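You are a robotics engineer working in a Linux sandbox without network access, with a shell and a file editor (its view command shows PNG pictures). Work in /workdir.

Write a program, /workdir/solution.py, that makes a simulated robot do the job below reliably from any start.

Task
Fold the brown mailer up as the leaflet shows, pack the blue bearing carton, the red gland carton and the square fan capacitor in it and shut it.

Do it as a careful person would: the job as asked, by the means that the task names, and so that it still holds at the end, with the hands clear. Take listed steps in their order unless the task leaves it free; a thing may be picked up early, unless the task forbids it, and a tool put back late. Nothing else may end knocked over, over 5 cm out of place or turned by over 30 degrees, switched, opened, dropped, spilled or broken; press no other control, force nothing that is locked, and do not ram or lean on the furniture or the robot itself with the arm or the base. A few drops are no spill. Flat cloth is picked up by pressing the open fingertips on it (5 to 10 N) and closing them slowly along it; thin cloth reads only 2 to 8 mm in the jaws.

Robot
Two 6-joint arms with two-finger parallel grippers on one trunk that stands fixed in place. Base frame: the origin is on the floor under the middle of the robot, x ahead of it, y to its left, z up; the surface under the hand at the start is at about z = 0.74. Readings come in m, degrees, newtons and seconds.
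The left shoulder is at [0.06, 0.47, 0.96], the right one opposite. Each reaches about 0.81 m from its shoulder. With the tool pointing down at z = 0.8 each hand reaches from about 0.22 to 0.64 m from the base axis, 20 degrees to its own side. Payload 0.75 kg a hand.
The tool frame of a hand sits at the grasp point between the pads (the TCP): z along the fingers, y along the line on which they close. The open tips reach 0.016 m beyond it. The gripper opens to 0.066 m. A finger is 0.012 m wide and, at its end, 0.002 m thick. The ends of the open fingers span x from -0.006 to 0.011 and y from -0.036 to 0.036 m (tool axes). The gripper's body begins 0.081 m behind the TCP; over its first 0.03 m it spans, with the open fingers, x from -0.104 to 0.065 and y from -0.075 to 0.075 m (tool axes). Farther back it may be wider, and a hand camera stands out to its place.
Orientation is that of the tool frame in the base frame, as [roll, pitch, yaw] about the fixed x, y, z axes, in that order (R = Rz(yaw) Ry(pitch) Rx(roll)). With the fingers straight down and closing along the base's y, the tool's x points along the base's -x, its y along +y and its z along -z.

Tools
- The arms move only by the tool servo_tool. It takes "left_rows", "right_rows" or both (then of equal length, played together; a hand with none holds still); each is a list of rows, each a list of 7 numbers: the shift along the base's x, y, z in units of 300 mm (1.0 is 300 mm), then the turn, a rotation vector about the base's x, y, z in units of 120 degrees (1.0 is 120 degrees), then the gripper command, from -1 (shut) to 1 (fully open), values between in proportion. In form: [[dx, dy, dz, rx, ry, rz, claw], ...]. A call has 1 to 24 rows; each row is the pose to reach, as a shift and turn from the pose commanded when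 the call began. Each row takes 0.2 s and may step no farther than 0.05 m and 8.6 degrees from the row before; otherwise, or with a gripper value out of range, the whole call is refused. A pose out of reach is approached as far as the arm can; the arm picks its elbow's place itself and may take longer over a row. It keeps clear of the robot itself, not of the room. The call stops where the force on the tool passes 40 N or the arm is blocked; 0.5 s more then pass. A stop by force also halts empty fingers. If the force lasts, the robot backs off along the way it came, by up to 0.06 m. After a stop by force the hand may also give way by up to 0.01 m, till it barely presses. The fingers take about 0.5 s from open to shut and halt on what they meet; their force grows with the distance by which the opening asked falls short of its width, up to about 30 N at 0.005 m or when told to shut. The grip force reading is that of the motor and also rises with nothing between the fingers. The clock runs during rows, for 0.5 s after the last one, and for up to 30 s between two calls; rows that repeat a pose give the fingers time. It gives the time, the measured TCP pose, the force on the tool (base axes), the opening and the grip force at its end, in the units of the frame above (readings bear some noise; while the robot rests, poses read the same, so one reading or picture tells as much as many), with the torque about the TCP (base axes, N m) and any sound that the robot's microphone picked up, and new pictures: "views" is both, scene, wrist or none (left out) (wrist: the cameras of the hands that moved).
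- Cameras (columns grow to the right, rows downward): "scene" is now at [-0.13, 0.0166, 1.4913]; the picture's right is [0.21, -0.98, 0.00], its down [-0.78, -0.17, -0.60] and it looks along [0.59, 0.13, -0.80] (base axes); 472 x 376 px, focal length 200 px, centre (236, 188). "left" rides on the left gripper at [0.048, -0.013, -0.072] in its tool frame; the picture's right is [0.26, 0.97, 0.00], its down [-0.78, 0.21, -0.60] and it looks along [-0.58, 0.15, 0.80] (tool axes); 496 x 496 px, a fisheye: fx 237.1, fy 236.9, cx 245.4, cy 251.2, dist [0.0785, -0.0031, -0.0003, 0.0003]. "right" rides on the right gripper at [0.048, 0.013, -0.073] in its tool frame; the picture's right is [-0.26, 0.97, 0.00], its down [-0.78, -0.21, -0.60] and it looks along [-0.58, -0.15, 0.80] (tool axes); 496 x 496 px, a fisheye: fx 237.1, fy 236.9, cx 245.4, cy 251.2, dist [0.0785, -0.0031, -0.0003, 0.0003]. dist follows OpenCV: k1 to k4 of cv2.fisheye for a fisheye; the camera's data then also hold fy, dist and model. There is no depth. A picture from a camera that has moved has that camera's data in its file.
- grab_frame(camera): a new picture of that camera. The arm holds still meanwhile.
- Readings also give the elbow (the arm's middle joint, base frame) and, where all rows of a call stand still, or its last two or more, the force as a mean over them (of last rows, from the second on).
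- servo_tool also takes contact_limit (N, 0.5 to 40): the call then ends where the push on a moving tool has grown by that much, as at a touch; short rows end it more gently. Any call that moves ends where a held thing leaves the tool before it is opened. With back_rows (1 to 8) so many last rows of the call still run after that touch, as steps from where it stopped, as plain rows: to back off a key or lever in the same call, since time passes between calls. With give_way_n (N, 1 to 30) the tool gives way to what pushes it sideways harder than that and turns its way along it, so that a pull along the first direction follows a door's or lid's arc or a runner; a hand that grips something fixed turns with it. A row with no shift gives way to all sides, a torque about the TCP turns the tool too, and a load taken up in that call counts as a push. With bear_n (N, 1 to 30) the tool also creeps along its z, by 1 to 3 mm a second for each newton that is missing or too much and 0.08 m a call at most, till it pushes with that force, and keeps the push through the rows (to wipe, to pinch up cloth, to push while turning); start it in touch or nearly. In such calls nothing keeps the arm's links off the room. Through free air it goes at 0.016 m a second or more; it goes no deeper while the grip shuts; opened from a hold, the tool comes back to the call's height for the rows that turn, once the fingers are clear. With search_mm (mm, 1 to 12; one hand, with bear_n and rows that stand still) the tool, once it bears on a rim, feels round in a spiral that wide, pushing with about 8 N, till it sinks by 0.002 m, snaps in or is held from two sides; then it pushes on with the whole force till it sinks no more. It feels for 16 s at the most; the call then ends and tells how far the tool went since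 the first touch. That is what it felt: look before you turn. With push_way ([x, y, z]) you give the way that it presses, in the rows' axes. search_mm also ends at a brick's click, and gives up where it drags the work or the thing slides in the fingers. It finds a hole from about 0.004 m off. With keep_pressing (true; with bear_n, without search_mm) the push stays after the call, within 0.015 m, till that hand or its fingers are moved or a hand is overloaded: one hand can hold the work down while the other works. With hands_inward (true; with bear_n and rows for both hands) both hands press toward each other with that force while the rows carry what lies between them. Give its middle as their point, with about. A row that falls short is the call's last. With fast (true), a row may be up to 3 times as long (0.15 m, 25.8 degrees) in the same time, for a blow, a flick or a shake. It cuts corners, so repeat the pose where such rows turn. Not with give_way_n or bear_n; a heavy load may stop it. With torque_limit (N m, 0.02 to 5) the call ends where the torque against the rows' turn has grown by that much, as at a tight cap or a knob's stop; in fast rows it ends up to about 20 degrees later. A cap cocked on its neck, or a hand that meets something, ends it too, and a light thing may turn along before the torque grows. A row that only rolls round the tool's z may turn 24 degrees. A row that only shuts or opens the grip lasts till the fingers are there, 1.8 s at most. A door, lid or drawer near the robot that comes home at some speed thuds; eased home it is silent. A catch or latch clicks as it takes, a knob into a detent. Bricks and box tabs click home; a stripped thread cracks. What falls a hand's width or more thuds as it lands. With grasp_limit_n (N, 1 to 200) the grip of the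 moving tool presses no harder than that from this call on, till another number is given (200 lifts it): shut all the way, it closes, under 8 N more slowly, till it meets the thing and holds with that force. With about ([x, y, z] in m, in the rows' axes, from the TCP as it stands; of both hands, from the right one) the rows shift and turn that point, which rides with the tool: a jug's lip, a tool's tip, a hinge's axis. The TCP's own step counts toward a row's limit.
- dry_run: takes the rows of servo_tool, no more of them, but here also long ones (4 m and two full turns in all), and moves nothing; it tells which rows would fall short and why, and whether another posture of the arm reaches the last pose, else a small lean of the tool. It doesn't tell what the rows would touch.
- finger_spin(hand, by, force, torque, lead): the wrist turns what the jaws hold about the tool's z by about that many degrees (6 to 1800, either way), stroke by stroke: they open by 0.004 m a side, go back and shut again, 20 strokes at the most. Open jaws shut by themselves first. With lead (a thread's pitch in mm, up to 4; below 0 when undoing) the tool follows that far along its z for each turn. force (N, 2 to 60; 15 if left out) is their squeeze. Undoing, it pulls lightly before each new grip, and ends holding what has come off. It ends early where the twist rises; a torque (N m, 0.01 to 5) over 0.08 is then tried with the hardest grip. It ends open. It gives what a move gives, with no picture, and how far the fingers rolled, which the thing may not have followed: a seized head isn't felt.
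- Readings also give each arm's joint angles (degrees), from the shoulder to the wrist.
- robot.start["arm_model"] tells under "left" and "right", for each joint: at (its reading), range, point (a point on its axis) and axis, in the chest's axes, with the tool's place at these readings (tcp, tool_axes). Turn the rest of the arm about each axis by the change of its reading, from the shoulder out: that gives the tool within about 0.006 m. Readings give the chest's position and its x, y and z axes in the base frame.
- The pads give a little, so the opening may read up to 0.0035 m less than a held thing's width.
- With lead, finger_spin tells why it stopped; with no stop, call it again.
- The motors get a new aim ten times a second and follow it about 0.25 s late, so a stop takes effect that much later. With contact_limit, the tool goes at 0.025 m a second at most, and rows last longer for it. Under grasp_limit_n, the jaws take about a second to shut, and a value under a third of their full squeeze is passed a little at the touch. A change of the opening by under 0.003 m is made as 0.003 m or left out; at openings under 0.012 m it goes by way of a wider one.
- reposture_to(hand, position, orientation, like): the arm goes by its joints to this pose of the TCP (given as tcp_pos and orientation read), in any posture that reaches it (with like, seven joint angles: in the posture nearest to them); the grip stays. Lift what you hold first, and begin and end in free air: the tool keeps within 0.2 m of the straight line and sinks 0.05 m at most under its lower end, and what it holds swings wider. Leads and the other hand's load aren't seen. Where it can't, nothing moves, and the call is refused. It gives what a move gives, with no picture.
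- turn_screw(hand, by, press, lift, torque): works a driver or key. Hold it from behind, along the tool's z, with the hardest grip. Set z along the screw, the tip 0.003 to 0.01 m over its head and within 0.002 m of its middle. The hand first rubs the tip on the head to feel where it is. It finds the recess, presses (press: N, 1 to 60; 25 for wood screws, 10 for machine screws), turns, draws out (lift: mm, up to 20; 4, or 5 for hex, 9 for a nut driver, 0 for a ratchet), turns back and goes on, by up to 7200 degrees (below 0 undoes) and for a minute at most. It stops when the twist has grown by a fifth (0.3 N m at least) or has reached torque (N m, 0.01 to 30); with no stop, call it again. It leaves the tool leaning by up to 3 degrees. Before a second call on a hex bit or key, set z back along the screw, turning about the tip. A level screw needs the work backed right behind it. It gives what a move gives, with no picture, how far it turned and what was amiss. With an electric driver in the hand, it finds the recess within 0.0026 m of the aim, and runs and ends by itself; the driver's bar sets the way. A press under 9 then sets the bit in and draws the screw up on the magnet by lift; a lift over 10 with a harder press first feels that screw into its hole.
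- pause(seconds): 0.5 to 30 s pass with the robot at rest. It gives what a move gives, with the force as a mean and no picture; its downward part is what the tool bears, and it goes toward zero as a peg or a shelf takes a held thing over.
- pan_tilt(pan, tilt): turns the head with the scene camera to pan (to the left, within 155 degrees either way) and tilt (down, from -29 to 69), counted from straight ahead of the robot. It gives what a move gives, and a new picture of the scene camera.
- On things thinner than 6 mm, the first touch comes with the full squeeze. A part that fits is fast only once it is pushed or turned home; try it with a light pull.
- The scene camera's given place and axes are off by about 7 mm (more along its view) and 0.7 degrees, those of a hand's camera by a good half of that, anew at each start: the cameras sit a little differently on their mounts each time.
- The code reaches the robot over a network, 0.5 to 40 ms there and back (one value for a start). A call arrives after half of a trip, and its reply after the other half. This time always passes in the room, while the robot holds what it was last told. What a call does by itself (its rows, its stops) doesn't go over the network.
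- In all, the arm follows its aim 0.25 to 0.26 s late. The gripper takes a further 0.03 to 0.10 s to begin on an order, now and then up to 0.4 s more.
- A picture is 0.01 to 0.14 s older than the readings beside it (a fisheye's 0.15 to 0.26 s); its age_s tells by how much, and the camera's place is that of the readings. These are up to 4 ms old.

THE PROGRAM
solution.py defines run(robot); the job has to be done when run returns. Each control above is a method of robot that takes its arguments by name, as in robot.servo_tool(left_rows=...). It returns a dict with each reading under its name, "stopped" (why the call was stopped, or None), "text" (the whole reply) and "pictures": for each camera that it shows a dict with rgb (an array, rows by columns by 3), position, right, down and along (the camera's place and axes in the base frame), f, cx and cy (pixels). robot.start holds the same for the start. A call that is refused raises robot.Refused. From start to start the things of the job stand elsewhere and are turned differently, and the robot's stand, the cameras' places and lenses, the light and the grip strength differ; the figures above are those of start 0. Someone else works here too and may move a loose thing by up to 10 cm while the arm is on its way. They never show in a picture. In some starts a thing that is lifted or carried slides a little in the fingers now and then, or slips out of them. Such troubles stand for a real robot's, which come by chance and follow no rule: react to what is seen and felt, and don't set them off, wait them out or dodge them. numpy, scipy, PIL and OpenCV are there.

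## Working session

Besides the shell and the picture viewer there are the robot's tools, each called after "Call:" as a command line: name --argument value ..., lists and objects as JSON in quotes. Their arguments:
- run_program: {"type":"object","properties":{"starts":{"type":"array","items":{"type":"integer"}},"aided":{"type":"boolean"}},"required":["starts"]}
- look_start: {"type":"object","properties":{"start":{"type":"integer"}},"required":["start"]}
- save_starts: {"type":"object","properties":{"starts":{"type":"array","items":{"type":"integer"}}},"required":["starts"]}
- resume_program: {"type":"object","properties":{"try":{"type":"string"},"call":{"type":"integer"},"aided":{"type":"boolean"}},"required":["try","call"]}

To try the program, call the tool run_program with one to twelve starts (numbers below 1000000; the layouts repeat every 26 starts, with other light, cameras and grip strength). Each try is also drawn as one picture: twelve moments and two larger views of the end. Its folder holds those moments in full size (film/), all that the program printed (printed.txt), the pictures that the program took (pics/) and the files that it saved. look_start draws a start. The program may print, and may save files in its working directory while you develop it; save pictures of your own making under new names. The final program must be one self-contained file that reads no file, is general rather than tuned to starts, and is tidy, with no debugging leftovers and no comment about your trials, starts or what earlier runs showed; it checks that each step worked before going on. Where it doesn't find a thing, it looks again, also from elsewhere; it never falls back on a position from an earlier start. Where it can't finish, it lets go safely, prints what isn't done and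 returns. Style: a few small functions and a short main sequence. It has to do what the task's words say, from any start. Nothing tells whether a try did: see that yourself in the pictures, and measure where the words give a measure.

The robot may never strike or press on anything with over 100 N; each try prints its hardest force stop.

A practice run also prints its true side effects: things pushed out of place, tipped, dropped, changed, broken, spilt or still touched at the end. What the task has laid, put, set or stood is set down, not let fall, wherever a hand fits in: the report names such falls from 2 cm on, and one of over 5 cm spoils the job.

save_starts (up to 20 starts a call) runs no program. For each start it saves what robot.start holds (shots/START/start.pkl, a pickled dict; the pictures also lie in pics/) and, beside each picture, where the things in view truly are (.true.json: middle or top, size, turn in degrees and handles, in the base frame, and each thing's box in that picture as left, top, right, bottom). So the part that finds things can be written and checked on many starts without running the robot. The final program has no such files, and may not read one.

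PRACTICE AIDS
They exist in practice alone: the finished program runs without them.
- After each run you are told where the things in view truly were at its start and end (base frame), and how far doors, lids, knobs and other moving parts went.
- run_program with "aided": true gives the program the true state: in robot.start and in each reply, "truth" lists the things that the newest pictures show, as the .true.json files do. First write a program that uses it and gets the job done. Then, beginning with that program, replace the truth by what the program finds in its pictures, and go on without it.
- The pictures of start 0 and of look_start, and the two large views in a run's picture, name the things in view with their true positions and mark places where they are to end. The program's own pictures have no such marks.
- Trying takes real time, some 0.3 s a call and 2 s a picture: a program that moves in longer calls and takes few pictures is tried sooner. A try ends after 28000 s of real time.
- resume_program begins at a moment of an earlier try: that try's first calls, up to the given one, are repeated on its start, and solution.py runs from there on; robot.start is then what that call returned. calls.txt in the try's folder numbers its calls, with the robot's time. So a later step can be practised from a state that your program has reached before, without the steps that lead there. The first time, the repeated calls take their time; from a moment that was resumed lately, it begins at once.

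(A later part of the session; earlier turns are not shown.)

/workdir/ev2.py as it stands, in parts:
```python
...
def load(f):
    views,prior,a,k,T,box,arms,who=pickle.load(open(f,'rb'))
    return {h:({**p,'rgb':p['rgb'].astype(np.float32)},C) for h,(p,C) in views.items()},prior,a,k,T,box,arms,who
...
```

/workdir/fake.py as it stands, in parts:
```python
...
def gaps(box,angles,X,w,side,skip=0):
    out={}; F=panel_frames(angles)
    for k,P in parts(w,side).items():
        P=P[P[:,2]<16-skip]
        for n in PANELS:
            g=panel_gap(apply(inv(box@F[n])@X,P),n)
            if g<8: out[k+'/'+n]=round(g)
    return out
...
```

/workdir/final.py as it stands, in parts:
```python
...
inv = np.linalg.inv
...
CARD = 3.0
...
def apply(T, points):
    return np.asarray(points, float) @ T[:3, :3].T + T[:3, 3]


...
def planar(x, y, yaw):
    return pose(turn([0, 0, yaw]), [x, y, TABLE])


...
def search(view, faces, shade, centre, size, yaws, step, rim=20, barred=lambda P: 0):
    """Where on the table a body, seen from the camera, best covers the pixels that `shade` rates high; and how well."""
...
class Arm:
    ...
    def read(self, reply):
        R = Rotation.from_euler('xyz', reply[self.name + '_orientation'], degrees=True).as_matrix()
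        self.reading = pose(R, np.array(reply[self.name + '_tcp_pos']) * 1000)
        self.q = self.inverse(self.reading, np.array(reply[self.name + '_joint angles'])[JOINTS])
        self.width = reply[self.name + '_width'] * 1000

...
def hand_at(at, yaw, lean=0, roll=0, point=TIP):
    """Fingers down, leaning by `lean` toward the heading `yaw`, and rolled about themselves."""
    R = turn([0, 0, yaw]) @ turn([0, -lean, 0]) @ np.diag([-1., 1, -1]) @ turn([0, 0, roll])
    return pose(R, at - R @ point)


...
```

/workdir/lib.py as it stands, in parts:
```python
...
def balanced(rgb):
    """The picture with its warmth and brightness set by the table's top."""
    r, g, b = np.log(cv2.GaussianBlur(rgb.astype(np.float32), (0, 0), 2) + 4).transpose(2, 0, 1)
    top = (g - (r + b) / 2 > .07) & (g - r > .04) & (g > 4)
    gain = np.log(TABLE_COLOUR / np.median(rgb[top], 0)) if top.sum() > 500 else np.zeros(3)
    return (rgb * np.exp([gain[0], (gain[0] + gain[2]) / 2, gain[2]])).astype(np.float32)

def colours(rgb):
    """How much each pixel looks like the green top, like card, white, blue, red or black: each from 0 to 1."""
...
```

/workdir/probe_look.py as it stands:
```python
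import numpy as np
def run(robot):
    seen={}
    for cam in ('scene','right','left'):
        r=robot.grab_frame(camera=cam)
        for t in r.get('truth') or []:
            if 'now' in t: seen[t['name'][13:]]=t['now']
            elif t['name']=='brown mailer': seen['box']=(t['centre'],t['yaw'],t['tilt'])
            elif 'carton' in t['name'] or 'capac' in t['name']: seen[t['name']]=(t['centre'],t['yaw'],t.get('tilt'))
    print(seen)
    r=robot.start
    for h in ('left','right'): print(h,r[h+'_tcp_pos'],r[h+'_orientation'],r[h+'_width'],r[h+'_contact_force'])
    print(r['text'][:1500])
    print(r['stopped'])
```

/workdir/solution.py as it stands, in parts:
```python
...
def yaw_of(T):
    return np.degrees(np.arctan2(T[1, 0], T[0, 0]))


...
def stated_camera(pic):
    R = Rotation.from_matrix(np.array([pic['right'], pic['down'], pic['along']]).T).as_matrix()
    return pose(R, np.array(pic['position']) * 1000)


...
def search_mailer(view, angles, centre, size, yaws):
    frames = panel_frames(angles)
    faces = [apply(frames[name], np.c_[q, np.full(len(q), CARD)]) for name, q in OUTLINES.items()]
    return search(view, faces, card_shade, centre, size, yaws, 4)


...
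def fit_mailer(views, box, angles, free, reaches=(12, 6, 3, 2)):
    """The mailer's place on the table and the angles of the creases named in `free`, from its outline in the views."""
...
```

View /workdir/v/a.png

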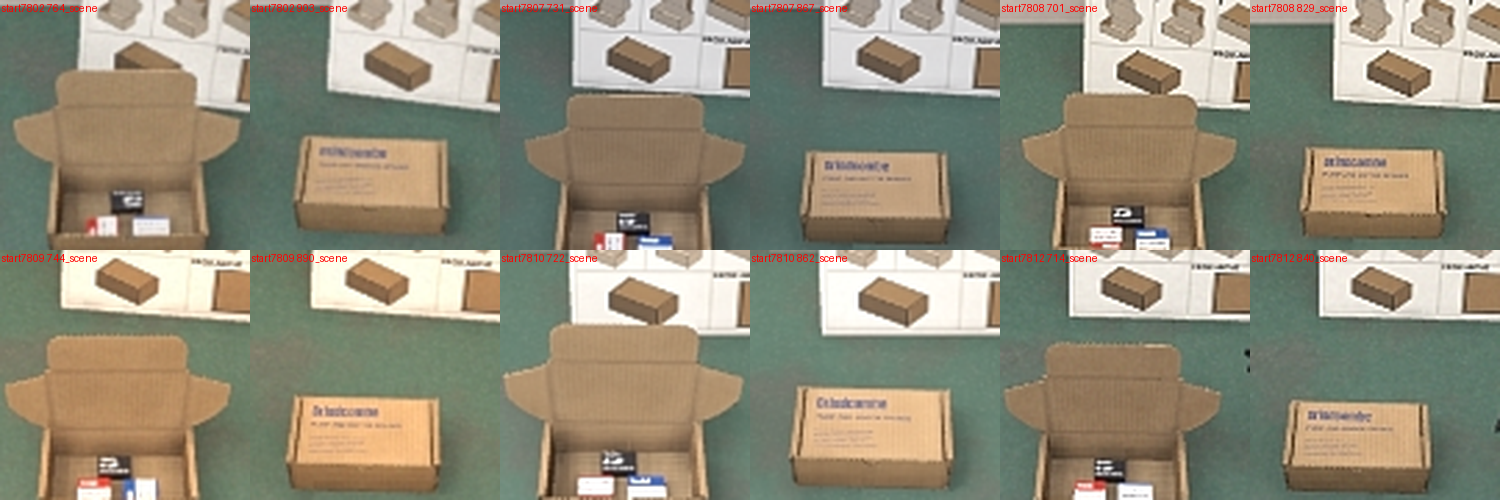

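Call:
run_program --starts '[7814,7815,7816,7817,7818,7819]'

```text
start 7814: the program ran to its end; ended at 1321 s after 812 calls; force stops 0; side effects: none; picture: runs/086_start7814/film.png
truly, at the start (base frame, m): brown mailer middle [0.316, 0.123, 0.741], turned -115.0 degrees; blue bearing carton middle [0.289, 0.406, 0.748], turned 64.0 degrees; brown mailer inside top [0.32, 0.121, 0.743], turned -115.0 degrees; red gland carton middle [0.359, 0.531, 0.749], turned -171.0 degrees; square fan capacitor middle [0.286, -0.218, 0.748], turned 174.0 degrees; brown mailer right outer wall middle [0.262, 0.004, 0.741], turned to -0.0 degrees (shut 90.0, open 0.0); brown mailer right wall top middle [0.247, -0.027, 0.741], turned to 0.0 degrees (shut 90.0, open 0.0); brown mailer right back ear middle [0.345, -0.023, 0.741], turned to 0.0 degrees (shut 90.0, open 0.0); brown mailer right front ear middle [0.187, 0.05, 0.741], turned to -0.0 degrees (shut 90.0, open 0.0); brown mailer right inner wall middle [0.233, -0.058, 0.741], turned to 0.0 degrees (shut 90.0, open 0.0); brown mailer back wall middle [0.396, 0.086, 0.741], turned to -0.0 degrees (shut 90.0, open 0.0); brown mailer front wall middle [0.237, 0.159, 0.741], turned to 0.0 degrees (shut 90.0, open 0.0); brown mailer right lid wing middle [0.429, -0.051, 0.741], turned to 0.0 degrees (shut 90.0, open 0.0); brown mailer lid middle [0.475, 0.049, 0.741], turned to -0.0 degrees (shut 90.0, open 0.0); brown mailer left inner wall middle [0.4, 0.303, 0.741], turned to 0.0 degrees (shut 90.0, open 0.0); brown mailer left outer wall middle [0.371, 0.241, 0.741], turned to -0.0 degrees (shut 90.0, open 0.0)
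truly, at the end (base frame, m): blue motor stator middle [0.338, -0.69, 0.765], turned -90.0 degrees; drive end shield middle [0.265, -0.78, 0.779], turned -90.0 degrees; brown mailer left wall top middle [0.417, 0.103, 0.805], turned to 83.2 degrees (shut 90.0, open 0.0); brown mailer left outer wall middle [0.417, 0.106, 0.773], turned to 89.6 degrees (shut 90.0, open 0.0); brown mailer right wall top middle [0.412, -0.088, 0.805], turned to 84.7 degrees (shut 90.0, open 0.0); brown mailer left lid wing middle [0.418, 0.095, 0.779], turned to 89.0 degrees (shut 90.0, open 0.0); little yellow capacitor middle [0.445, -0.81, 0.762], turned -90.0 degrees; brown mailer right outer wall middle [0.412, -0.091, 0.773], turned to 89.6 degrees (shut 90.0, open 0.0); brown mailer right inner wall middle [0.412, -0.084, 0.774], turned to 94.7 degrees (shut 90.0, open 0.0)
truly, parts that move: brown mailer right outer wall turns from 90 (shut) to 0 (open) degrees: -0 at the start, -0.3 to 90.4 on the way, 89.6 at the end; brown mailer right wall top turns from 90 (shut) to 0 (open) degrees: 0 at the start, -0.3 to 99.4 on the way, 84.7 at the end; brown mailer right back ear turns from 90 (shut) to 0 (open) degrees: 0 at the start, -34.6 to 169.1 on the way, 89.5 at the end; brown mailer right front ear turns from 90 (shut) to 0 (open) degrees: -0 at the start, -75.4 to 172 on the way, 89.5 at the end; brown mailer right inner wall turns from 90 (shut) to 0 (open) degrees: 0 at the start, 0 to 111.2 on the way, 94.7 at the end; brown mailer back wall turns from 90 (shut) to 0 (open) degrees: -0 at the start, -0.2 to 149.8 on the way, 91.2 at the end; brown mailer front wall turns from 90 (shut) to 0 (open) degrees: 0 at the start, -0.3 to 161.4 on the way, 89.2 at the end; brown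 mailer right lid wing turns from 90 (shut) to 0 (open) degrees: 0 at the start, -4.1 to 93.3 on the way, 89 at the end

start 7815: the program ran to its end; ended at 1373 s after 845 calls; force stops 0; side effects: none; picture: runs/086_start7815/film.png
truly, at the start (base frame, m): brown mailer middle [0.322, -0.084, 0.741], turned -66.0 degrees; blue bearing carton middle [0.489, 0.344, 0.748], turned -96.0 degrees; brown mailer inside top [0.326, -0.082, 0.743], turned -66.0 degrees; red gland carton middle [0.588, 0.137, 0.749], turned -178.0 degrees; square fan capacitor middle [0.432, -0.413, 0.748], turned 53.0 degrees; brown mailer left back ear middle [0.354, 0.061, 0.741], turned to 0.0 degrees (shut 90.0, open 0.0); brown mailer left wall top middle [0.256, 0.067, 0.741], turned to 0.0 degrees (shut 90.0, open 0.0); brown mailer left lid wing middle [0.438, 0.087, 0.741], turned to 0.0 degrees (shut 90.0, open 0.0); brown mailer left inner wall middle [0.243, 0.099, 0.741], turned to 0.0 degrees (shut 90.0, open 0.0); brown mailer left outer wall middle [0.27, 0.035, 0.741], turned to -0.0 degrees (shut 90.0, open 0.0); brown mailer back wall middle [0.403, -0.049, 0.741], turned to -0.0 degrees (shut 90.0, open 0.0); brown mailer right outer wall middle [0.374, -0.203, 0.741], turned to -0.0 degrees (shut 90.0, open 0.0); brown mailer right wall top middle [0.388, -0.235, 0.741], turned to 0.0 degrees (shut 90.0, open 0.0); brown mailer lid middle [0.482, -0.014, 0.741], turned to -0.0 degrees (shut 90.0, open 0.0); brown mailer left front ear middle [0.195, -0.008, 0.741], turned to -0.0 degrees (shut 90.0, open 0.0); brown mailer right front ear middle [0.291, -0.228, 0.741], turned to -0.0 degrees (shut 90.0, open 0.0)
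truly, at the end (base frame, m): brown mailer left wall top middle [0.43, 0.096, 0.805], turned to 88.6 degrees (shut 90.0, open 0.0); brown mailer left outer wall middle [0.43, 0.099, 0.773], turned to 89.6 degrees (shut 90.0, open 0.0); brown mailer right wall top middle [0.42, -0.094, 0.805], turned to 86.8 degrees (shut 90.0, open 0.0); brown mailer left lid wing middle [0.43, 0.088, 0.779], turned to 89.0 degrees (shut 90.0, open 0.0); brown mailer right outer wall middle [0.42, -0.097, 0.773], turned to 89.6 degrees (shut 90.0, open 0.0); blue motor stator middle [0.388, -0.84, 0.765], turned -90.0 degrees; brown mailer right inner wall middle [0.42, -0.09, 0.774], turned to 92.5 degrees (shut 90.0, open 0.0)
truly, parts that move: brown mailer left back ear turns from 90 (shut) to 0 (open) degrees: 0 at the start, -40 to 169.7 on the way, 89.5 at the end; brown mailer left wall top turns from 90 (shut) to 0 (open) degrees: 0 at the start, -0.3 to 99 on the way, 88.6 at the end; brown mailer left lid wing turns from 90 (shut) to 0 (open) degrees: 0 at the start, -0.2 to 96.9 on the way, 89 at the end; brown mailer left inner wall turns from 90 (shut) to 0 (open) degrees: 0 at the start, 0 to 109.7 on the way, 90.8 at the end; brown mailer left outer wall turns from 90 (shut) to 0 (open) degrees: -0 at the start, -0.7 to 90.4 on the way, 89.6 at the end; brown mailer back wall turns from 90 (shut) to 0 (open) degrees: -0 at the start, -0.1 to 149.8 on the way, 91.2 at the end; brown mailer right outer wall turns from 90 (shut) to 0 (open) degrees: -0 at the start, -0.2 to 90.5 on the way, 89.6 at the end; brown mailer right wall top turns from 90 (shut) to 0 (open) degrees: 0 at the start, -0.1 to 98.9 on the way, 86.8 at the end

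start 7816: the program ran to its end; ended at 1328 s after 815 calls; force stops 0; side effects: none; picture: runs/086_start7816/film.png
truly, at the start (base frame, m): brown mailer middle [0.353, 0.137, 0.741], turned -78.0 degrees; blue bearing carton middle [0.309, 0.498, 0.748], turned 19.0 degrees; brown mailer inside top [0.357, 0.138, 0.743], turned -78.0 degrees; red gland carton middle [0.266, 0.418, 0.749], turned 56.0 degrees; square fan capacitor middle [0.434, -0.194, 0.748], turned 174.0 degrees; brown mailer right front ear middle [0.294, 0.002, 0.741], turned to -0.0 degrees (shut 90.0, open 0.0); brown mailer front wall middle [0.267, 0.119, 0.741], turned to 0.0 degrees (shut 90.0, open 0.0); brown mailer right outer wall middle [0.38, 0.01, 0.741], turned to -0.0 degrees (shut 90.0, open 0.0); brown mailer right wall top middle [0.388, -0.024, 0.741], turned to 0.0 degrees (shut 90.0, open 0.0); brown mailer right inner wall middle [0.395, -0.057, 0.741], turned to 0.0 degrees (shut 90.0, open 0.0); brown mailer right back ear middle [0.463, 0.039, 0.741], turned to 0.0 degrees (shut 90.0, open 0.0); brown mailer back wall middle [0.439, 0.156, 0.741], turned to -0.0 degrees (shut 90.0, open 0.0); brown mailer left front ear middle [0.242, 0.236, 0.741], turned to -0.0 degrees (shut 90.0, open 0.0); brown mailer left outer wall middle [0.325, 0.264, 0.741], turned to -0.0 degrees (shut 90.0, open 0.0); brown mailer left wall top middle [0.318, 0.298, 0.741], turned to 0.0 degrees (shut 90.0, open 0.0); brown mailer left back ear middle [0.412, 0.273, 0.741], turned to 0.0 degrees (shut 90.0, open 0.0)
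truly, at the end (base frame, m): blue motor stator middle [0.388, -0.69, 0.765], turned -90.0 degrees; drive end shield middle [0.315, -0.78, 0.779], turned -90.0 degrees; brown mailer left wall top middle [0.414, 0.104, 0.805], turned to 83.1 degrees (shut 90.0, open 0.0); brown mailer left outer wall middle [0.414, 0.107, 0.773], turned to 89.6 degrees (shut 90.0, open 0.0); brown mailer right wall top middle [0.409, -0.087, 0.805], turned to 87.0 degrees (shut 90.0, open 0.0); brown mailer left lid wing middle [0.415, 0.096, 0.779], turned to 89.0 degrees (shut 90.0, open 0.0); brown mailer right outer wall middle [0.409, -0.09, 0.773], turned to 89.6 degrees (shut 90.0, open 0.0); brown mailer right inner wall middle [0.409, -0.083, 0.774], turned to 92.4 degrees (shut 90.0, open 0.0); little yellow capacitor middle [0.495, -0.81, 0.762], turned -90.0 degrees
truly, parts that move: brown mailer right front ear turns from 90 (shut) to 0 (open) degrees: -0 at the start, -75.8 to 172 on the way, 89.5 at the end; brown mailer front wall turns from 90 (shut) to 0 (open) degrees: 0 at the start, -0.1 to 161.5 on the way, 89.3 at the end; brown mailer right outer wall turns from 90 (shut) to 0 (open) degrees: -0 at the start, -0.1 to 90.5 on the way, 89.6 at the end; brown mailer right wall top turns from 90 (shut) to 0 (open) degrees: 0 at the start, -0.3 to 98.3 on the way, 87 at the end; brown mailer right inner wall turns from 90 (shut) to 0 (open) degrees: 0 at the start, 0 to 109.5 on the way, 92.4 at the end; brown mailer right back ear turns from 90 (shut) to 0 (open) degrees: 0 at the start, -34.1 to 165.5 on the way, 89.5 at the end; brown mailer back wall turns from 90 (shut) to 0 (open) degrees: -0 at the start, -0.2 to 150.2 on the way, 91.1 at the end; brown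 mailer left front ear turns from 90 (shut) to 0 (open) degrees: -0 at the start, -75.6 to 172 on the way, 89.5 at the end

start 7817: the program ran to its end; ended at 1372 s after 857 calls; force stops 0; side effects: none; picture: runs/086_start7817/film.png
truly, at the start (base frame, m): brown mailer middle [0.381, 0.173, 0.741], turned -77.0 degrees; blue bearing carton middle [0.329, 0.432, 0.748], turned -94.0 degrees; brown mailer inside top [0.385, 0.173, 0.743], turned -77.0 degrees; red gland carton middle [0.428, 0.552, 0.749], turned -177.0 degrees; square fan capacitor middle [0.345, -0.214, 0.748], turned -128.0 degrees; brown mailer left inner wall middle [0.335, 0.366, 0.741], turned to 0.0 degrees (shut 90.0, open 0.0); brown mailer right front ear middle [0.324, 0.036, 0.741], turned to -0.0 degrees (shut 90.0, open 0.0); brown mailer left wall top middle [0.342, 0.333, 0.741], turned to 0.0 degrees (shut 90.0, open 0.0); brown mailer right wall top middle [0.419, 0.012, 0.741], turned to 0.0 degrees (shut 90.0, open 0.0); brown mailer right outer wall middle [0.411, 0.046, 0.741], turned to -0.0 degrees (shut 90.0, open 0.0); brown mailer left front ear middle [0.269, 0.269, 0.741], turned to -0.0 degrees (shut 90.0, open 0.0); brown mailer right inner wall middle [0.427, -0.021, 0.741], turned to 0.0 degrees (shut 90.0, open 0.0); brown mailer left outer wall middle [0.351, 0.299, 0.741], turned to -0.0 degrees (shut 90.0, open 0.0); brown mailer right back ear middle [0.493, 0.076, 0.741], turned to 0.0 degrees (shut 90.0, open 0.0); brown mailer front wall middle [0.295, 0.152, 0.741], turned to 0.0 degrees (shut 90.0, open 0.0); brown mailer left back ear middle [0.437, 0.309, 0.741], turned to 0.0 degrees (shut 90.0, open 0.0)
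truly, at the end (base frame, m): blue bearing carton middle [0.372, -0.026, 0.751], turned 88.0 degrees; red gland carton middle [0.381, 0.036, 0.752], turned -3.0 degrees; brown mailer right wall top middle [0.4, -0.092, 0.804], turned to 92.9 degrees (shut 90.0, open 0.0); brown mailer left wall top middle [0.408, 0.098, 0.805], turned to 84.5 degrees (shut 90.0, open 0.0); brown mailer right lid wing middle [0.398, -0.084, 0.787], turned to 88.8 degrees (shut 90.0, open 0.0); brown mailer right outer wall middle [0.4, -0.096, 0.773], turned to 89.6 degrees (shut 90.0, open 0.0); brown mailer left lid wing middle [0.406, 0.09, 0.787], turned to 88.9 degrees (shut 90.0, open 0.0); brown mailer left outer wall middle [0.409, 0.101, 0.773], turned to 89.6 degrees (shut 90.0, open 0.0); brown mailer lid middle [0.405, 0.003, 0.81], turned to 83.0 degrees (shut 90.0, open 0.0); brown mailer tuck flap middle [0.35, 0.005, 0.788], turned to 96.0 degrees (shut 90.0, open 0.0); brown mailer front wall middle [0.347, 0.006, 0.773], turned to 89.7 degrees (shut 90.0, open 0.0); leaflet middle [0.727, -0.12, 0.873], turned -100.0 degrees
truly, parts that move: brown mailer left inner wall turns from 90 (shut) to 0 (open) degrees: 0 at the start, 0 to 111 on the way, 94.8 at the end; brown mailer right front ear turns from 90 (shut) to 0 (open) degrees: -0 at the start, -75.6 to 172 on the way, 89.5 at the end; brown mailer left wall top turns from 90 (shut) to 0 (open) degrees: 0 at the start, -0.3 to 99.2 on the way, 84.5 at the end; brown mailer right wall top turns from 90 (shut) to 0 (open) degrees: 0 at the start, -0.7 to 99.5 on the way, 92.9 at the end; brown mailer right outer wall turns from 90 (shut) to 0 (open) degrees: -0 at the start, -0.1 to 90.5 on the way, 89.6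 at the end; brown mailer left front ear turns from 90 (shut) to 0 (open) degrees: -0 at the start, -76.1 to 172 on the way, 89.5 at the end; brown mailer right inner wall turns from 90 (shut) to 0 (open) degrees: 0 at the start, 0 to 108.6 on the way, 86.4 at the end; brown mailer left outer wall turns from 90 (shut) to 0 (open) degrees: -0 at the start, -0.3 to 90.5 on the way, 89.6 at the end
Stopped because the lid would not stay shut. Not done: shut the lid

start 7818: the program ran to its end; ended at 1379 s after 833 calls; force stops 0; side effects: none; picture: runs/086_start7818/film.png
truly, at the start (base frame, m): brown mailer middle [0.27, 0.058, 0.741], turned -94.0 degrees; blue bearing carton middle [0.41, 0.196, 0.748], turned -153.0 degrees; brown mailer inside top [0.274, 0.058, 0.743], turned -94.0 degrees; red gland carton middle [0.315, 0.37, 0.749], turned -61.0 degrees; square fan capacitor middle [0.234, -0.237, 0.748], turned 85.0 degrees; brown mailer left inner wall middle [0.283, 0.257, 0.741], turned to 0.0 degrees (shut 90.0, open 0.0); brown mailer left back ear middle [0.364, 0.172, 0.741], turned to 0.0 degrees (shut 90.0, open 0.0); brown mailer left wall top middle [0.281, 0.222, 0.741], turned to 0.0 degrees (shut 90.0, open 0.0); brown mailer left outer wall middle [0.278, 0.188, 0.741], turned to -0.0 degrees (shut 90.0, open 0.0); brown mailer left lid wing middle [0.452, 0.157, 0.741], turned to 0.0 degrees (shut 90.0, open 0.0); brown mailer left front ear middle [0.191, 0.183, 0.741], turned to -0.0 degrees (shut 90.0, open 0.0); brown mailer back wall middle [0.358, 0.052, 0.741], turned to -0.0 degrees (shut 90.0, open 0.0); brown mailer right outer wall middle [0.262, -0.072, 0.741], turned to -0.0 degrees (shut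 90.0, open 0.0); brown mailer right back ear middle [0.349, -0.067, 0.741], turned to 0.0 degrees (shut 90.0, open 0.0); brown mailer right wall top middle [0.259, -0.107, 0.741], turned to 0.0 degrees (shut 90.0, open 0.0); brown mailer lid middle [0.444, 0.047, 0.741], turned to -0.0 degrees (shut 90.0, open 0.0)
truly, at the end (base frame, m): brown mailer left wall top middle [0.41, 0.1, 0.804], turned to 92.9 degrees (shut 90.0, open 0.0); brown mailer right wall top middle [0.404, -0.09, 0.805], turned to 90.2 degrees (shut 90.0, open 0.0); brown mailer left outer wall middle [0.41, 0.103, 0.773], turned to 89.6 degrees (shut 90.0, open 0.0); brown mailer left inner wall middle [0.41, 0.096, 0.773], turned to 86.4 degrees (shut 90.0, open 0.0); brown mailer right outer wall middle [0.404, -0.094, 0.773], turned to 89.6 degrees (shut 90.0, open 0.0); brown mailer left lid wing middle [0.411, 0.092, 0.779], turned to 89.0 degrees (shut 90.0, open 0.0); brown mailer right inner wall middle [0.404, -0.087, 0.774], turned to 89.2 degrees (shut 90.0, open 0.0); blue motor stator middle [0.338, -0.84, 0.765], turned -90.0 degrees
truly, parts that move: brown mailer left inner wall turns from 90 (shut) to 0 (open) degrees: 0 at the start, 0 to 108.7 on the way, 86.4 at the end; brown mailer left back ear turns from 90 (shut) to 0 (open) degrees: 0 at the start, -38.2 to 166.8 on the way, 89.5 at the end; brown mailer left wall top turns from 90 (shut) to 0 (open) degrees: 0 at the start, -0.4 to 98.2 on the way, 92.9 at the end; brown mailer left outer wall turns from 90 (shut) to 0 (open) degrees: -0 at the start, -2.1 to 90.5 on the way, 89.6 at the end; brown mailer left lid wing turns from 90 (shut) to 0 (open) degrees: 0 at the start, -1.1 to 95.7 on the way, 89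 at the end; brown mailer left front ear turns from 90 (shut) to 0 (open) degrees: -0 at the start, -76 to 172 on the way, 89.5 at the end; brown mailer back wall turns from 90 (shut) to 0 (open) degrees: -0 at the start, -0.2 to 150.3 on the way, 91 at the end; brown mailer right outer wall turns from 90 (shut) to 0 (open) degrees: -0 at the start, -0.2 to 90.5 on the way, 89.6 at the end

start 7819: the program ran to its end; ended at 1408 s after 863 calls; force stops 0; side effects: none; picture: runs/086_start7819/film.png
truly, at the start (base frame, m): brown mailer middle [0.253, 0.094, 0.741], turned -87.0 degrees; blue bearing carton middle [0.519, 0.298, 0.748], turned 150.0 degrees; brown mailer inside top [0.257, 0.095, 0.743], turned -87.0 degrees; red gland carton middle [0.418, 0.394, 0.749], turned -36.0 degrees; square fan capacitor middle [0.317, -0.367, 0.748], turned -162.0 degrees; brown mailer right back ear middle [0.346, -0.021, 0.741], turned to 0.0 degrees (shut 90.0, open 0.0); brown mailer right wall top middle [0.262, -0.07, 0.741], turned to 0.0 degrees (shut 90.0, open 0.0); brown mailer right outer wall middle [0.26, -0.035, 0.741], turned to -0.0 degrees (shut 90.0, open 0.0); brown mailer left lid wing middle [0.422, 0.213, 0.741], turned to 0.0 degrees (shut 90.0, open 0.0); brown mailer right inner wall middle [0.263, -0.105, 0.741], turned to 0.0 degrees (shut 90.0, open 0.0); brown mailer right lid wing middle [0.433, -0.007, 0.741], turned to 0.0 degrees (shut 90.0, open 0.0); brown mailer left back ear middle [0.333, 0.219, 0.741], turned to 0.0 degrees (shut 90.0, open 0.0); brown mailer back wall middle [0.341, 0.099, 0.741], turned to -0.0 degrees (shut 90.0, open 0.0); brown mailer right front ear middle [0.173, -0.03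, 0.741], turned to -0.0 degrees (shut 90.0, open 0.0); brown mailer lid middle [0.427, 0.103, 0.741], turned to -0.0 degrees (shut 90.0, open 0.0); brown mailer left inner wall middle [0.243, 0.293, 0.741], turned to 0.0 degrees (shut 90.0, open 0.0)
truly, at the end (base frame, m): blue motor stator middle [0.338, -0.79, 0.765], turned -90.0 degrees; brown mailer left wall top middle [0.405, 0.102, 0.805], turned to 88.1 degrees (shut 90.0, open 0.0); brown mailer right wall top middle [0.396, -0.088, 0.804], turned to 93.4 degrees (shut 90.0, open 0.0); brown mailer left outer wall middle [0.405, 0.105, 0.773], turned to 89.6 degrees (shut 90.0, open 0.0); brown mailer left inner wall middle [0.405, 0.098, 0.774], turned to 91.3 degrees (shut 90.0, open 0.0); brown mailer left lid wing middle [0.405, 0.094, 0.779], turned to 89.0 degrees (shut 90.0, open 0.0); brown mailer right outer wall middle [0.396, -0.091, 0.773], turned to 89.6 degrees (shut 90.0, open 0.0); brown mailer right inner wall middle [0.396, -0.084, 0.773], turned to 86.0 degrees (shut 90.0, open 0.0)
truly, parts that move: brown mailer right back ear turns from 90 (shut) to 0 (open) degrees: 0 at the start, -41.4 to 169.6 on the way, 89.5 at the end; brown mailer right wall top turns from 90 (shut) to 0 (open) degrees: 0 at the start, -1.1 to 99.4 on the way, 93.4 at the end; brown mailer right outer wall turns from 90 (shut) to 0 (open) degrees: -0 at the start, -2.6 to 90.5 on the way, 89.6 at the end; brown mailer left lid wing turns from 90 (shut) to 0 (open) degrees: 0 at the start, -0.4 to 95.4 on the way, 89 at the end; brown mailer right inner wall turns from 90 (shut) to 0 (open) degrees: 0 at the start, 0 to 107.6 on the way, 86 at the end; brown mailer right lid wing turns from 90 (shut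) to 0 (open) degrees: 0 at the start, -2.7 to 99.6 on the way, 89 at the end; brown mailer left back ear turns from 90 (shut) to 0 (open) degrees: 0 at the start, -35.5 to 170.3 on the way, 89.5 at the end; brown mailer back wall turns from 90 (shut) to 0 (open) degrees: -0 at the start, -0.1 to 150.5 on the way, 91.2 at the end
```

```bash
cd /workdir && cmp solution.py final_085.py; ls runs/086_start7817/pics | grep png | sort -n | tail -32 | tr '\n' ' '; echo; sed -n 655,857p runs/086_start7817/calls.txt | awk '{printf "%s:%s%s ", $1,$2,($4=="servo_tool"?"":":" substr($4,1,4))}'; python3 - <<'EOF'
from PIL import Image, ImageDraw
import glob,numpy as np
fs=sorted(glob.glob('runs/086_start7817/pics/*.png'),key=lambda f:int(f.split('/')[-1].split('_')[0]))
sc=[f for f in fs if 'scene' in f][-8:]
W=Image.new('RGB',(1500,750))
for k,f in enumerate(sc):
    im=Image.open(f).convert('RGB').crop((186,120,286,220)).resize((375,375),Image.LANCZOS)
    ImageDraw.Draw(im).text((2,2),f.split('/')[-1],fill=(255,0,0)); W.paste(im,(k%4*375,k//4*375))
W.save('v/a.png')
EOF
```

```text
592_left.png 593_right.png 638_scene.png 639_left.png 640_right.png 646_left.png 651_left.png 662_scene.png 674_left.png 685_left.png 688_left.png 700_scene.png 710_left.png 719_right.png 721_right.png 731_scene.png 743_right.png 752_scene.png 753_right.png 797_scene.png 798_left.png 799_right.png 829_scene.png 830_right.png 857_scene.png 858_left.png 894_scene.png 895_left.png 896_right.png 897_scene.png 898_left.png 899_right.png 
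655:1015.1 656:1016.2 657:1016.2:grab 658:1019.5 659:1021.0 660:1022.1 661:1023.2 662:1025.0 663:1026.3 664:1027.6 665:1030.4 666:1032.3 667:1032.3:grab 668:1035.1 669:1040.5 670:1043.0 671:1044.1 672:1045.2 673:1046.3 674:1049.9 675:1051.0 676:1051.0:grab 677:1053.7 678:1053.7:grab 679:1055.2 680:1056.7 681:1059.4 682:1060.8 683:1066.2 684:1070.5 685:1071.6 686:1072.7 687:1072.7:grab 688:1076.1 689:1077.7 690:1078.8 691:1080.5 692:1081.6 693:1082.7 694:1083.8 695:1085.2 696:1086.5 697:1088.8 698:1090.9 699:1090.9:grab 700:1094.2 701:1099.5 702:1102.0 703:1103.2 704:1108.5 705:1110.0 706:1111.2 707:1112.3 708:1112.3:grab 709:1112.4:grab 710:1115.1 711:1116.2 712:1118.0 713:1123.5 714:1127.7 715:1129.2 716:1130.7 717:1134.4 718:1135.5 719:1136.7 720:1137.8 721:1140.9 722:1142.0 723:1143.1 724:1144.2 725:1147.4 726:1150.5 727:1153.7 728:1156.8 729:1157.9 730:1159.0 731:1160.1 732:1163.5 733:1164.6 734:1165.7 735:1166.8 736:1171.0 737:1172.1 738:1173.2 739:1176.6 740:1177.7 741:1178.8 742:1179.9 743:1183.0 744:1186.2 745:1189.3 746:1192.7 747:1193.8 748:1194.9 749:1196.0 750:1199.3 751:1200.5 752:1200.5:grab 753:1200.6:grab 754:1200.6:grab 755:1203.6 756:1204.7 757:1205.8 758:1207.0 759:1208.8 760:1210.9 761:1215.9 762:1217.2 763:1220.7 764:1221.8 765:1223.7 766:1225.9 767:1227.6 768:1229.5 769:1233.8 770:1235.0 771:1236.1 772:1237.2 773:1240.5 774:1241.7 775:1242.8 776:1243.9 777:1247.0 778:1250.1 779:1253.3 780:1256.6 781:1257.7 782:1258.8 783:1261.8 784:1261.8:grab 785:1261.8:grab 786:1266.5 787:1267.7 788:1269.0 789:1270.1 790:1271.2 791:1272.5 792:1273.6 793:1274.7 794:1276.5 795:1278.6 796:1280.3 797:1282.4 798:1286.8 799:1287.9 800:1291.2 801:1292.3 802:1293.5 803:1294.6 804:1297.7 805:1300.8 806:1304.0 807:1307.3 808:1308.4 809:1309.5 810:1310.7 811:1313.6 812:1313.6:grab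 813:1313.7:grab 814:1317.8 815:1319.3 816:1320.5 817:1321.6 818:1322.7 819:1324.2 820:1325.5 821:1326.8 822:1327.9 823:1329.2 824:1330.4 825:1331.5 826:1332.8 827:1333.9 828:1335.2 829:1336.3 830:1337.5 831:1338.8 832:1339.9 833:1341.0 834:1342.3 835:1344.2 836:1345.3 837:1346.5 838:1347.8 839:1348.9 840:1350.0 841:1351.1 842:1352.7 843:1354.2 844:1355.7 845:1357.2 846:1358.7 847:1360.8 848:1365.2 849:1365.2:grab 850:1365.3:grab 851:1365.3:grab 852:1366.2:grab 853:1366.2:grab 854:1366.2:grab 855:1368.7 856:1370.2 857:1371.5 
```

View /workdir/v/a.png

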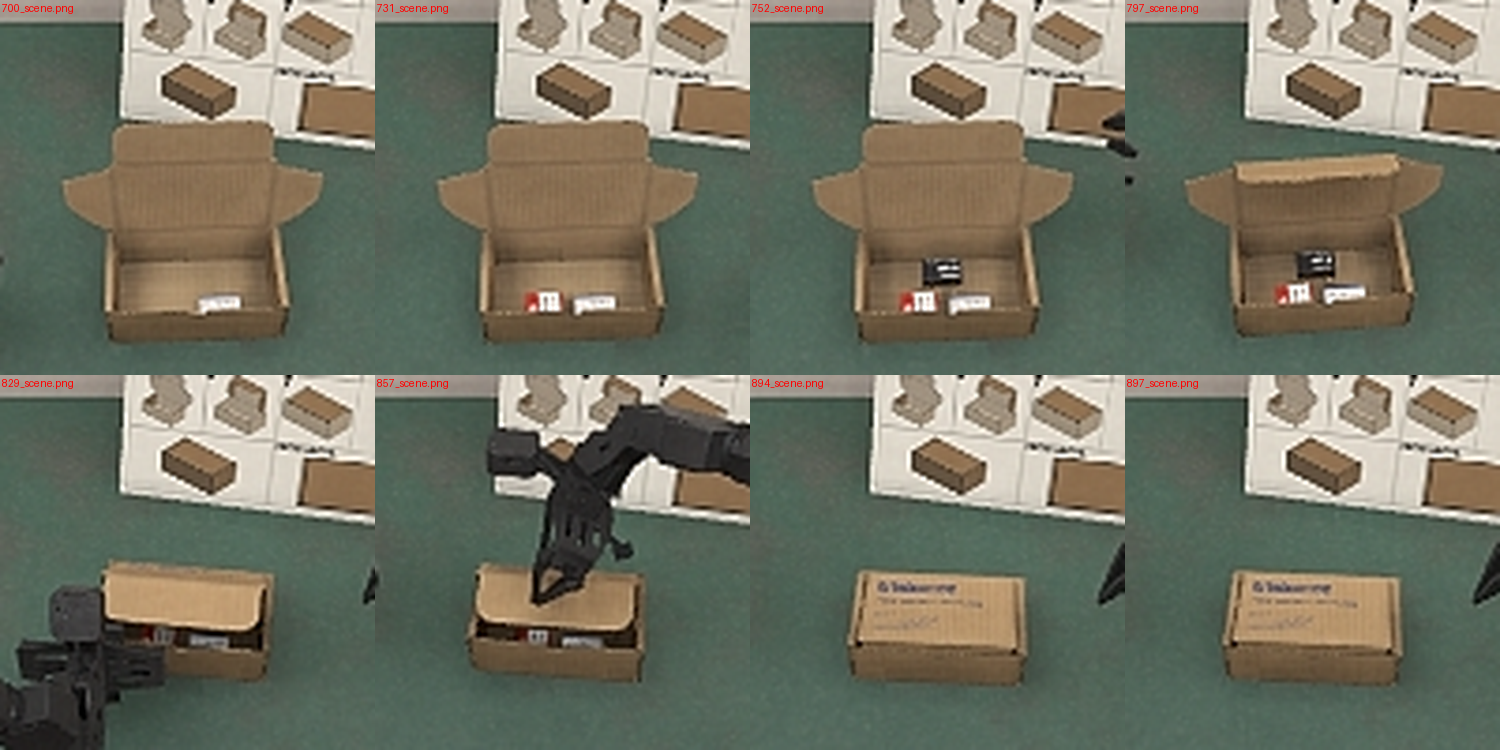

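```bash
cd /workdir && cat > t_spots.py <<'EOF'
import glob,re,pickle,numpy as np
import dev,job
from job import *
exec(open('fake.py').read().split('class FakeRobot')[0])
rows={}
for d in sorted(glob.glob('runs/06[0-3]_*')):
    try: L=open(d+'/log.txt').read().split('\n')
    except: continue
    k=0; out=[]
    for i,l in enumerate(L):
        if l.startswith('laid'):
            m=re.search(r"box=\(\[([^\]]*)\], ([-\d.]+)",l)
            nums=re.findall(r'-?\d+\.?\d*',L[i+1])
            looks=[x for x in L[:i] if x.startswith('look')][-1]
            e=re.search(r'err \[([^\]]*)\]',looks)
            if m and len(nums)>=4:
                b=np.array([float(x) for x in m[1].split(',')])*1000; p=np.array([float(x) for x in nums[:3]])
                uv=apply(inv(planar(b[0],b[1],float(m[2]))),p)[:2]
                ee=np.array([float(x) for x in e[1].split()]) if e else np.full(3,np.nan)
                rows.setdefault(k,[]).append(np.r_[uv,ee[:2]]); out.append(f'u={uv[0]:.0f} v={uv[1]:.0f} boxerr={ee[0]:.0f}')
            k+=1
    print(d[5:],' | '.join(out))
for k,r in rows.items(): r=np.array(r); print(k,'mean',np.nanmean(r,0),'sd',np.nanstd(r,0),'min',np.nanmin(r,0),'max',np.nanmax(r,0))
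c=pickle.load(open('runs/063_start20/ck_s8.pkl','rb'))[2]; A={**c.angles,'lid':0}
for name,u,v,lean,w in [('blue',u,-32,l,55) for u,l in ((-18,-4),(-12,-4),(-10,-4),(-10,-8))]+[('cap',u,0,-25,56) for u in (28,30,32)]:
    g={}
    for z in (22,12,0):
        for k,x in gaps(c.box,A,c.box@hand_at([u,v,CARD+4.5+z],180,lean),w,1 if name=='blue' else -1,25).items(): g[k]=min(g.get(k,99),x)
    print(name,u,lean,g)
EOF
python3 t_spots.py
```

```text
060_start5 
061_start10 u=-19 v=-32 boxerr=2 | u=-18 v=33 boxerr=2 | u=34 v=2 boxerr=2
061_start11 u=-15 v=-31 boxerr=-0 | u=-18 v=33 boxerr=-1 | u=26 v=2 boxerr=-1
061_start12 u=-18 v=-31 boxerr=7 | u=-21 v=31 boxerr=7 | u=33 v=2 boxerr=7
061_start13 
061_start14 u=-20 v=-31 boxerr=1 | u=-20 v=33 boxerr=1 | u=33 v=7 boxerr=1
061_start4 u=-20 v=-32 boxerr=-4 | u=-21 v=34 boxerr=-4 | u=28 v=3 boxerr=-4
062_start13 u=-19 v=-32 boxerr=4 | u=-15 v=32 boxerr=4 | u=26 v=1 boxerr=4
062_start15 u=-16 v=-30 boxerr=4 | u=-18 v=34 boxerr=4 | u=31 v=-0 boxerr=4
062_start16 u=-18 v=-31 boxerr=2 | u=-19 v=33 boxerr=2 | u=29 v=-5 boxerr=2
062_start17 u=-18 v=-30 boxerr=3 | u=-17 v=31 boxerr=3 | u=24 v=-1 boxerr=3
062_start18 u=-20 v=-31 boxerr=7 | u=-17 v=32 boxerr=7 | u=31 v=1 boxerr=7
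062_start19 u=-19 v=-32 boxerr=7 | u=-23 v=29 boxerr=7 | u=25 v=3 boxerr=6
063_start20 u=-13 v=-31 boxerr=5 | u=-20 v=32 boxerr=5 | u=31 v=-0 boxerr=5
063_start21 u=-22 v=-32 boxerr=4 | u=-18 v=32 boxerr=4 | u=33 v=0 boxerr=4
063_start22 u=-17 v=-32 boxerr=2 | u=-16 v=36 boxerr=2 | u=27 v=3 boxerr=2
063_start23 u=-20 v=-28 boxerr=1 | u=-20 v=30 boxerr=-1 | u=25 v=1 boxerr=-1
063_start24 u=-17 v=-32 boxerr=10 | u=-19 v=33 boxerr=10 | u=32 v=1 boxerr=10
063_start25 u=-21 v=-32 boxerr=3 | u=-20 v=34 boxerr=3 | u=25 v=4 boxerr=3
0 mean [-18.4 -31.2   3.5   0.2] sd [2.  1.  3.3 2.4] min [-21.6 -32.4  -3.7  -3.1] max [-13.5 -28.   10.4   5.9]
1 mean [-18.8  32.4   3.3   0.2] sd [1.9 1.5 3.4 2.6] min [-23.   29.   -3.7  -3.4] max [-15.4  35.6  10.4   5.9]
2 mean [29.   1.4  3.2  0.4] sd [3.3 2.5 3.4 2.6] min [24.  -5.  -3.7 -3.4] max [34.   7.  10.4  5.9]
blue -18 -4 {'finger/right inner': 5, 'finger/front': 8, 'finger/right top': 6}
blue -12 -4 {'finger/right inner': 5, 'finger/right top': 6}
blue -10 -4 {'finger/right inner': 5, 'finger/right top': 6}
blue -10 -8 {'finger/right inner': 5, 'finger/right top': 6}
cap 28 -25 {}
cap 30 -25 {'fish/lid': 6}
cap 32 -25 {'fish/lid': 4}
```

```bash
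cd /workdir && python3 - <<'EOF'
from PIL import Image, ImageDraw
import numpy as np
W=Image.new('RGB',(1488,496))
for k,f in enumerate(('651_left','674_left','710_left')):
    a=np.asarray(Image.open(f'runs/086_start7817/pics/{f}.png').convert('RGB'))/255.
    im=Image.fromarray((a**.7*255).astype('uint8')); ImageDraw.Draw(im).text((2,2),f,fill=(255,0,0)); W.paste(im,(496*k,0))
W.save('v/a.png')
EOF
```

```text
(no output)
```

View /workdir/v/a.png

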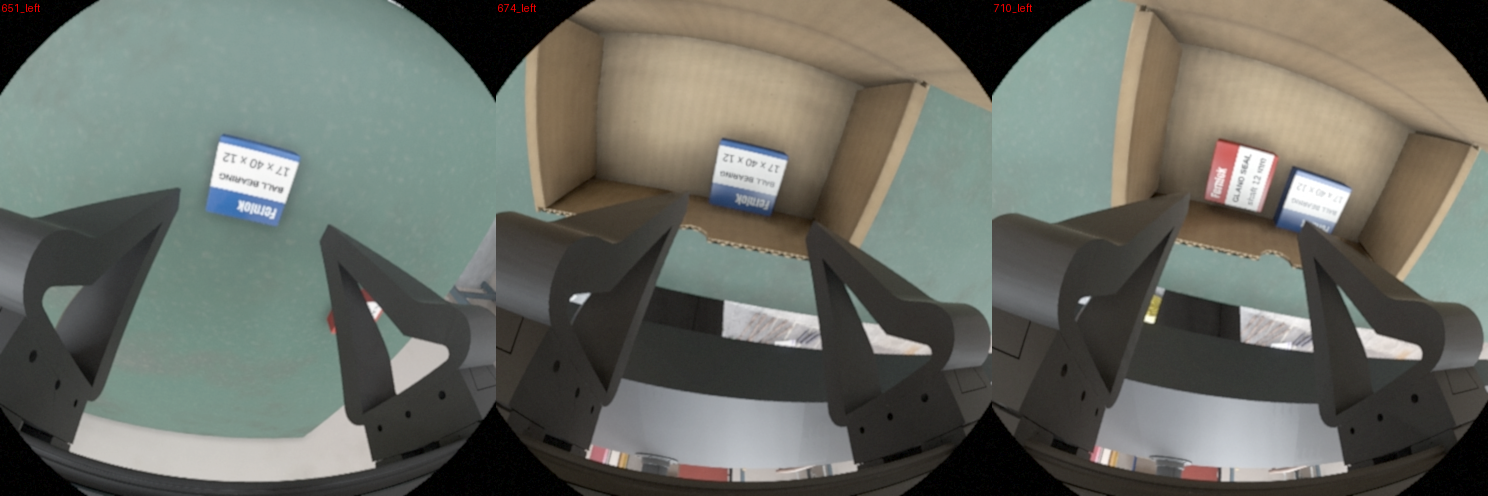

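```bash
cd /workdir && python3 - <<'EOF'
from PIL import Image, ImageDraw
import numpy as np,glob,cv2,json
from lib import *
W=Image.new('RGB',(1500,660))
num=lambda f:int(f.split('/')[-1].split('_')[0])
for k,d in enumerate(sorted(glob.glob('runs/08[56]_*'))):
    fs=sorted(glob.glob(d+'/pics/*_left.png'),key=num)
    pick=None
    for f in fs[-14:]:
        a=np.asarray(Image.open(f).convert('RGB')); s=colours(balanced(a))
        if s['card'][60:180,150:330].mean()>.4 and s['blue'][100:260,180:330].sum()>100 and s['red'][100:260,150:330].sum()<30: pick=f; break
    if not pick: print(d,'none'); continue
    m=(s['blue']+s['white']>.5).astype(np.uint8); m[:100]=0; m[240:]=0; m[:,:190]=0; m[:,320:]=0
    m=cv2.morphologyEx(m,cv2.MORPH_CLOSE,np.ones((9,9))); n,lab,st,ce=cv2.connectedComponentsWithStats(m); j=1+st[1:,4].argmax()
    print(d[9:],pick.split('/')[-1],'carton px',ce[j].round(),st[j,:4])
    im=Image.fromarray(((a/255.)**.7*255).astype('uint8')).crop((70,20,445,240)); ImageDraw.Draw(im).text((2,2),d[9:],fill=(255,0,0)); W.paste(im,(k%4*375,k//4*220))
W.save('v/a.png')
EOF
sed -n 600,640p runs/086_start7817/calls.txt | awk '{printf "%s:%s%s ", $1,$2,($4=="servo_tool"?"":":" substr($4,1,4))}'
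```

```text
start7802 681_left.png carton px [246. 166.] [208 126  81  81]
start7807 637_left.png carton px [244. 177.] [204 136  85  84]
start7808 630_left.png carton px [243. 176.] [205 137  80  79]
start7809 663_left.png carton px [248. 171.] [210 131  82  81]
start7810 648_left.png carton px [245. 166.] [205 126  84  82]
start7812 635_left.png carton px [249. 176.] [210 137  82  80]
start7814 642_left.png carton px [248. 175.] [211 137  80  78]
start7815 669_left.png carton px [241. 170.] [203 131  80  79]
start7816 639_left.png carton px [239. 172.] [203 135  76  75]
start7817 674_left.png carton px [251. 177.] [213 139  79  77]
start7818 654_left.png carton px [245. 181.] [209 144  76  75]
start7819 684_left.png carton px [237. 179.] [200 141  78  77]
600:925.5 601:926.6 602:927.7 603:928.9 604:928.9:grab 605:930.8 606:931.9 607:933.0 608:934.1 609:934.1:grab 610:935.6 611:936.7 612:937.8 613:938.9 614:940.4 615:943.2 616:944.5 617:949.9 618:952.4 619:953.5 620:953.5:grab 621:957.1 622:958.6 623:959.7 624:961.4 625:962.5 626:963.7 627:964.8 628:966.1 629:967.4 630:970.0 631:971.9 632:971.9:grab 633:975.3 634:980.7 635:983.2 636:984.3 637:985.5 638:986.6 639:989.4 640:990.5 
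```

View /workdir/v/a.png

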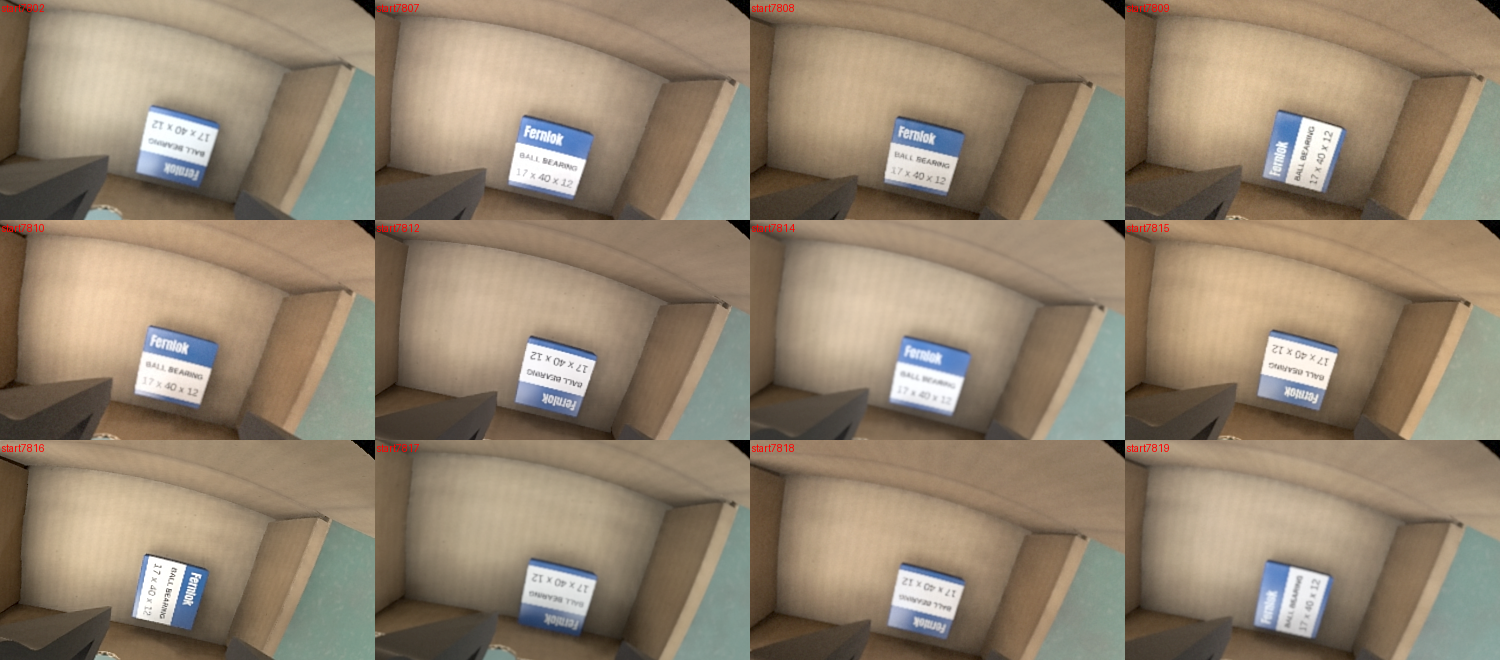

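```bash
cd /workdir && cat > t_scene.py <<'EOF'
import glob,json,pickle,numpy as np,sys
from PIL import Image
import dev,job
from job import *
c=pickle.load(open('runs/063_start20/ck_s8.pkl','rb'))[2]; A={**c.angles,'lid':0}
num=lambda f:int(f.split('/')[-1].split('_')[0])
for d in sys.argv[1:]:
    out=[]; box=planar(360,0,0)
    for f in sorted(glob.glob(d+'/pics/*_scene.png'),key=num)[-10:-5]:
        pic=json.load(open(f[:-3]+'json')); pic['rgb']=balanced(np.asarray(Image.open(f).convert('RGB')))
        view=(pic,stated_camera(pic))
        if not out: box=search_mailer(view,A,box[:2,3],40,np.arange(-6,7,2))[0]; box=fit_mailer([view],box,A,(),(4,3,2))[0]
        b=fit_mailer([view],box,A,(),(4,3,2))[0]
        out.append(f'{num(f)}:({b[0,3]:.0f},{b[1,3]:.0f},{yaw_of(b):.1f})')
    print(d[9:],*out)
EOF
python3 t_scene.py runs/086_start781[4-9]; python3 - <<'EOF'
s=open('/workdir/probe_look.py').read().split("    print(r['text']")[0]
open('/workdir/solution.py','w').write(s)
EOF
```

```text
start7814 611:(360,2,-0.5) 631:(360,2,-0.6) 667:(360,2,-0.5) 699:(360,2,-0.4) 722:(360,3,-0.6)
start7815 636:(353,-5,-1.3) 657:(353,-5,-1.2) 692:(353,-6,-1.1) 726:(353,-7,-1.1) 748:(353,-6,-1.2)
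start7816 605:(353,-9,0.2) 625:(353,-9,0.2) 663:(353,-9,0.2) 692:(353,-9,0.3) 713:(353,-9,0.2)
start7817 638:(348,-2,0.8) 662:(348,-2,0.7) 700:(351,-6,2.3) 731:(352,-6,2.2) 752:(352,-6,2.2)
start7818 610:(348,22,-0.2) 642:(348,22,-0.2) 679:(348,22,-0.2) 713:(348,22,-0.2) 735:(348,22,-0.2)
start7819 655:(351,2,-0.0) 674:(351,2,0.0) 712:(351,2,0.0) 748:(351,2,0.0) 769:(351,2,-0.0)
```

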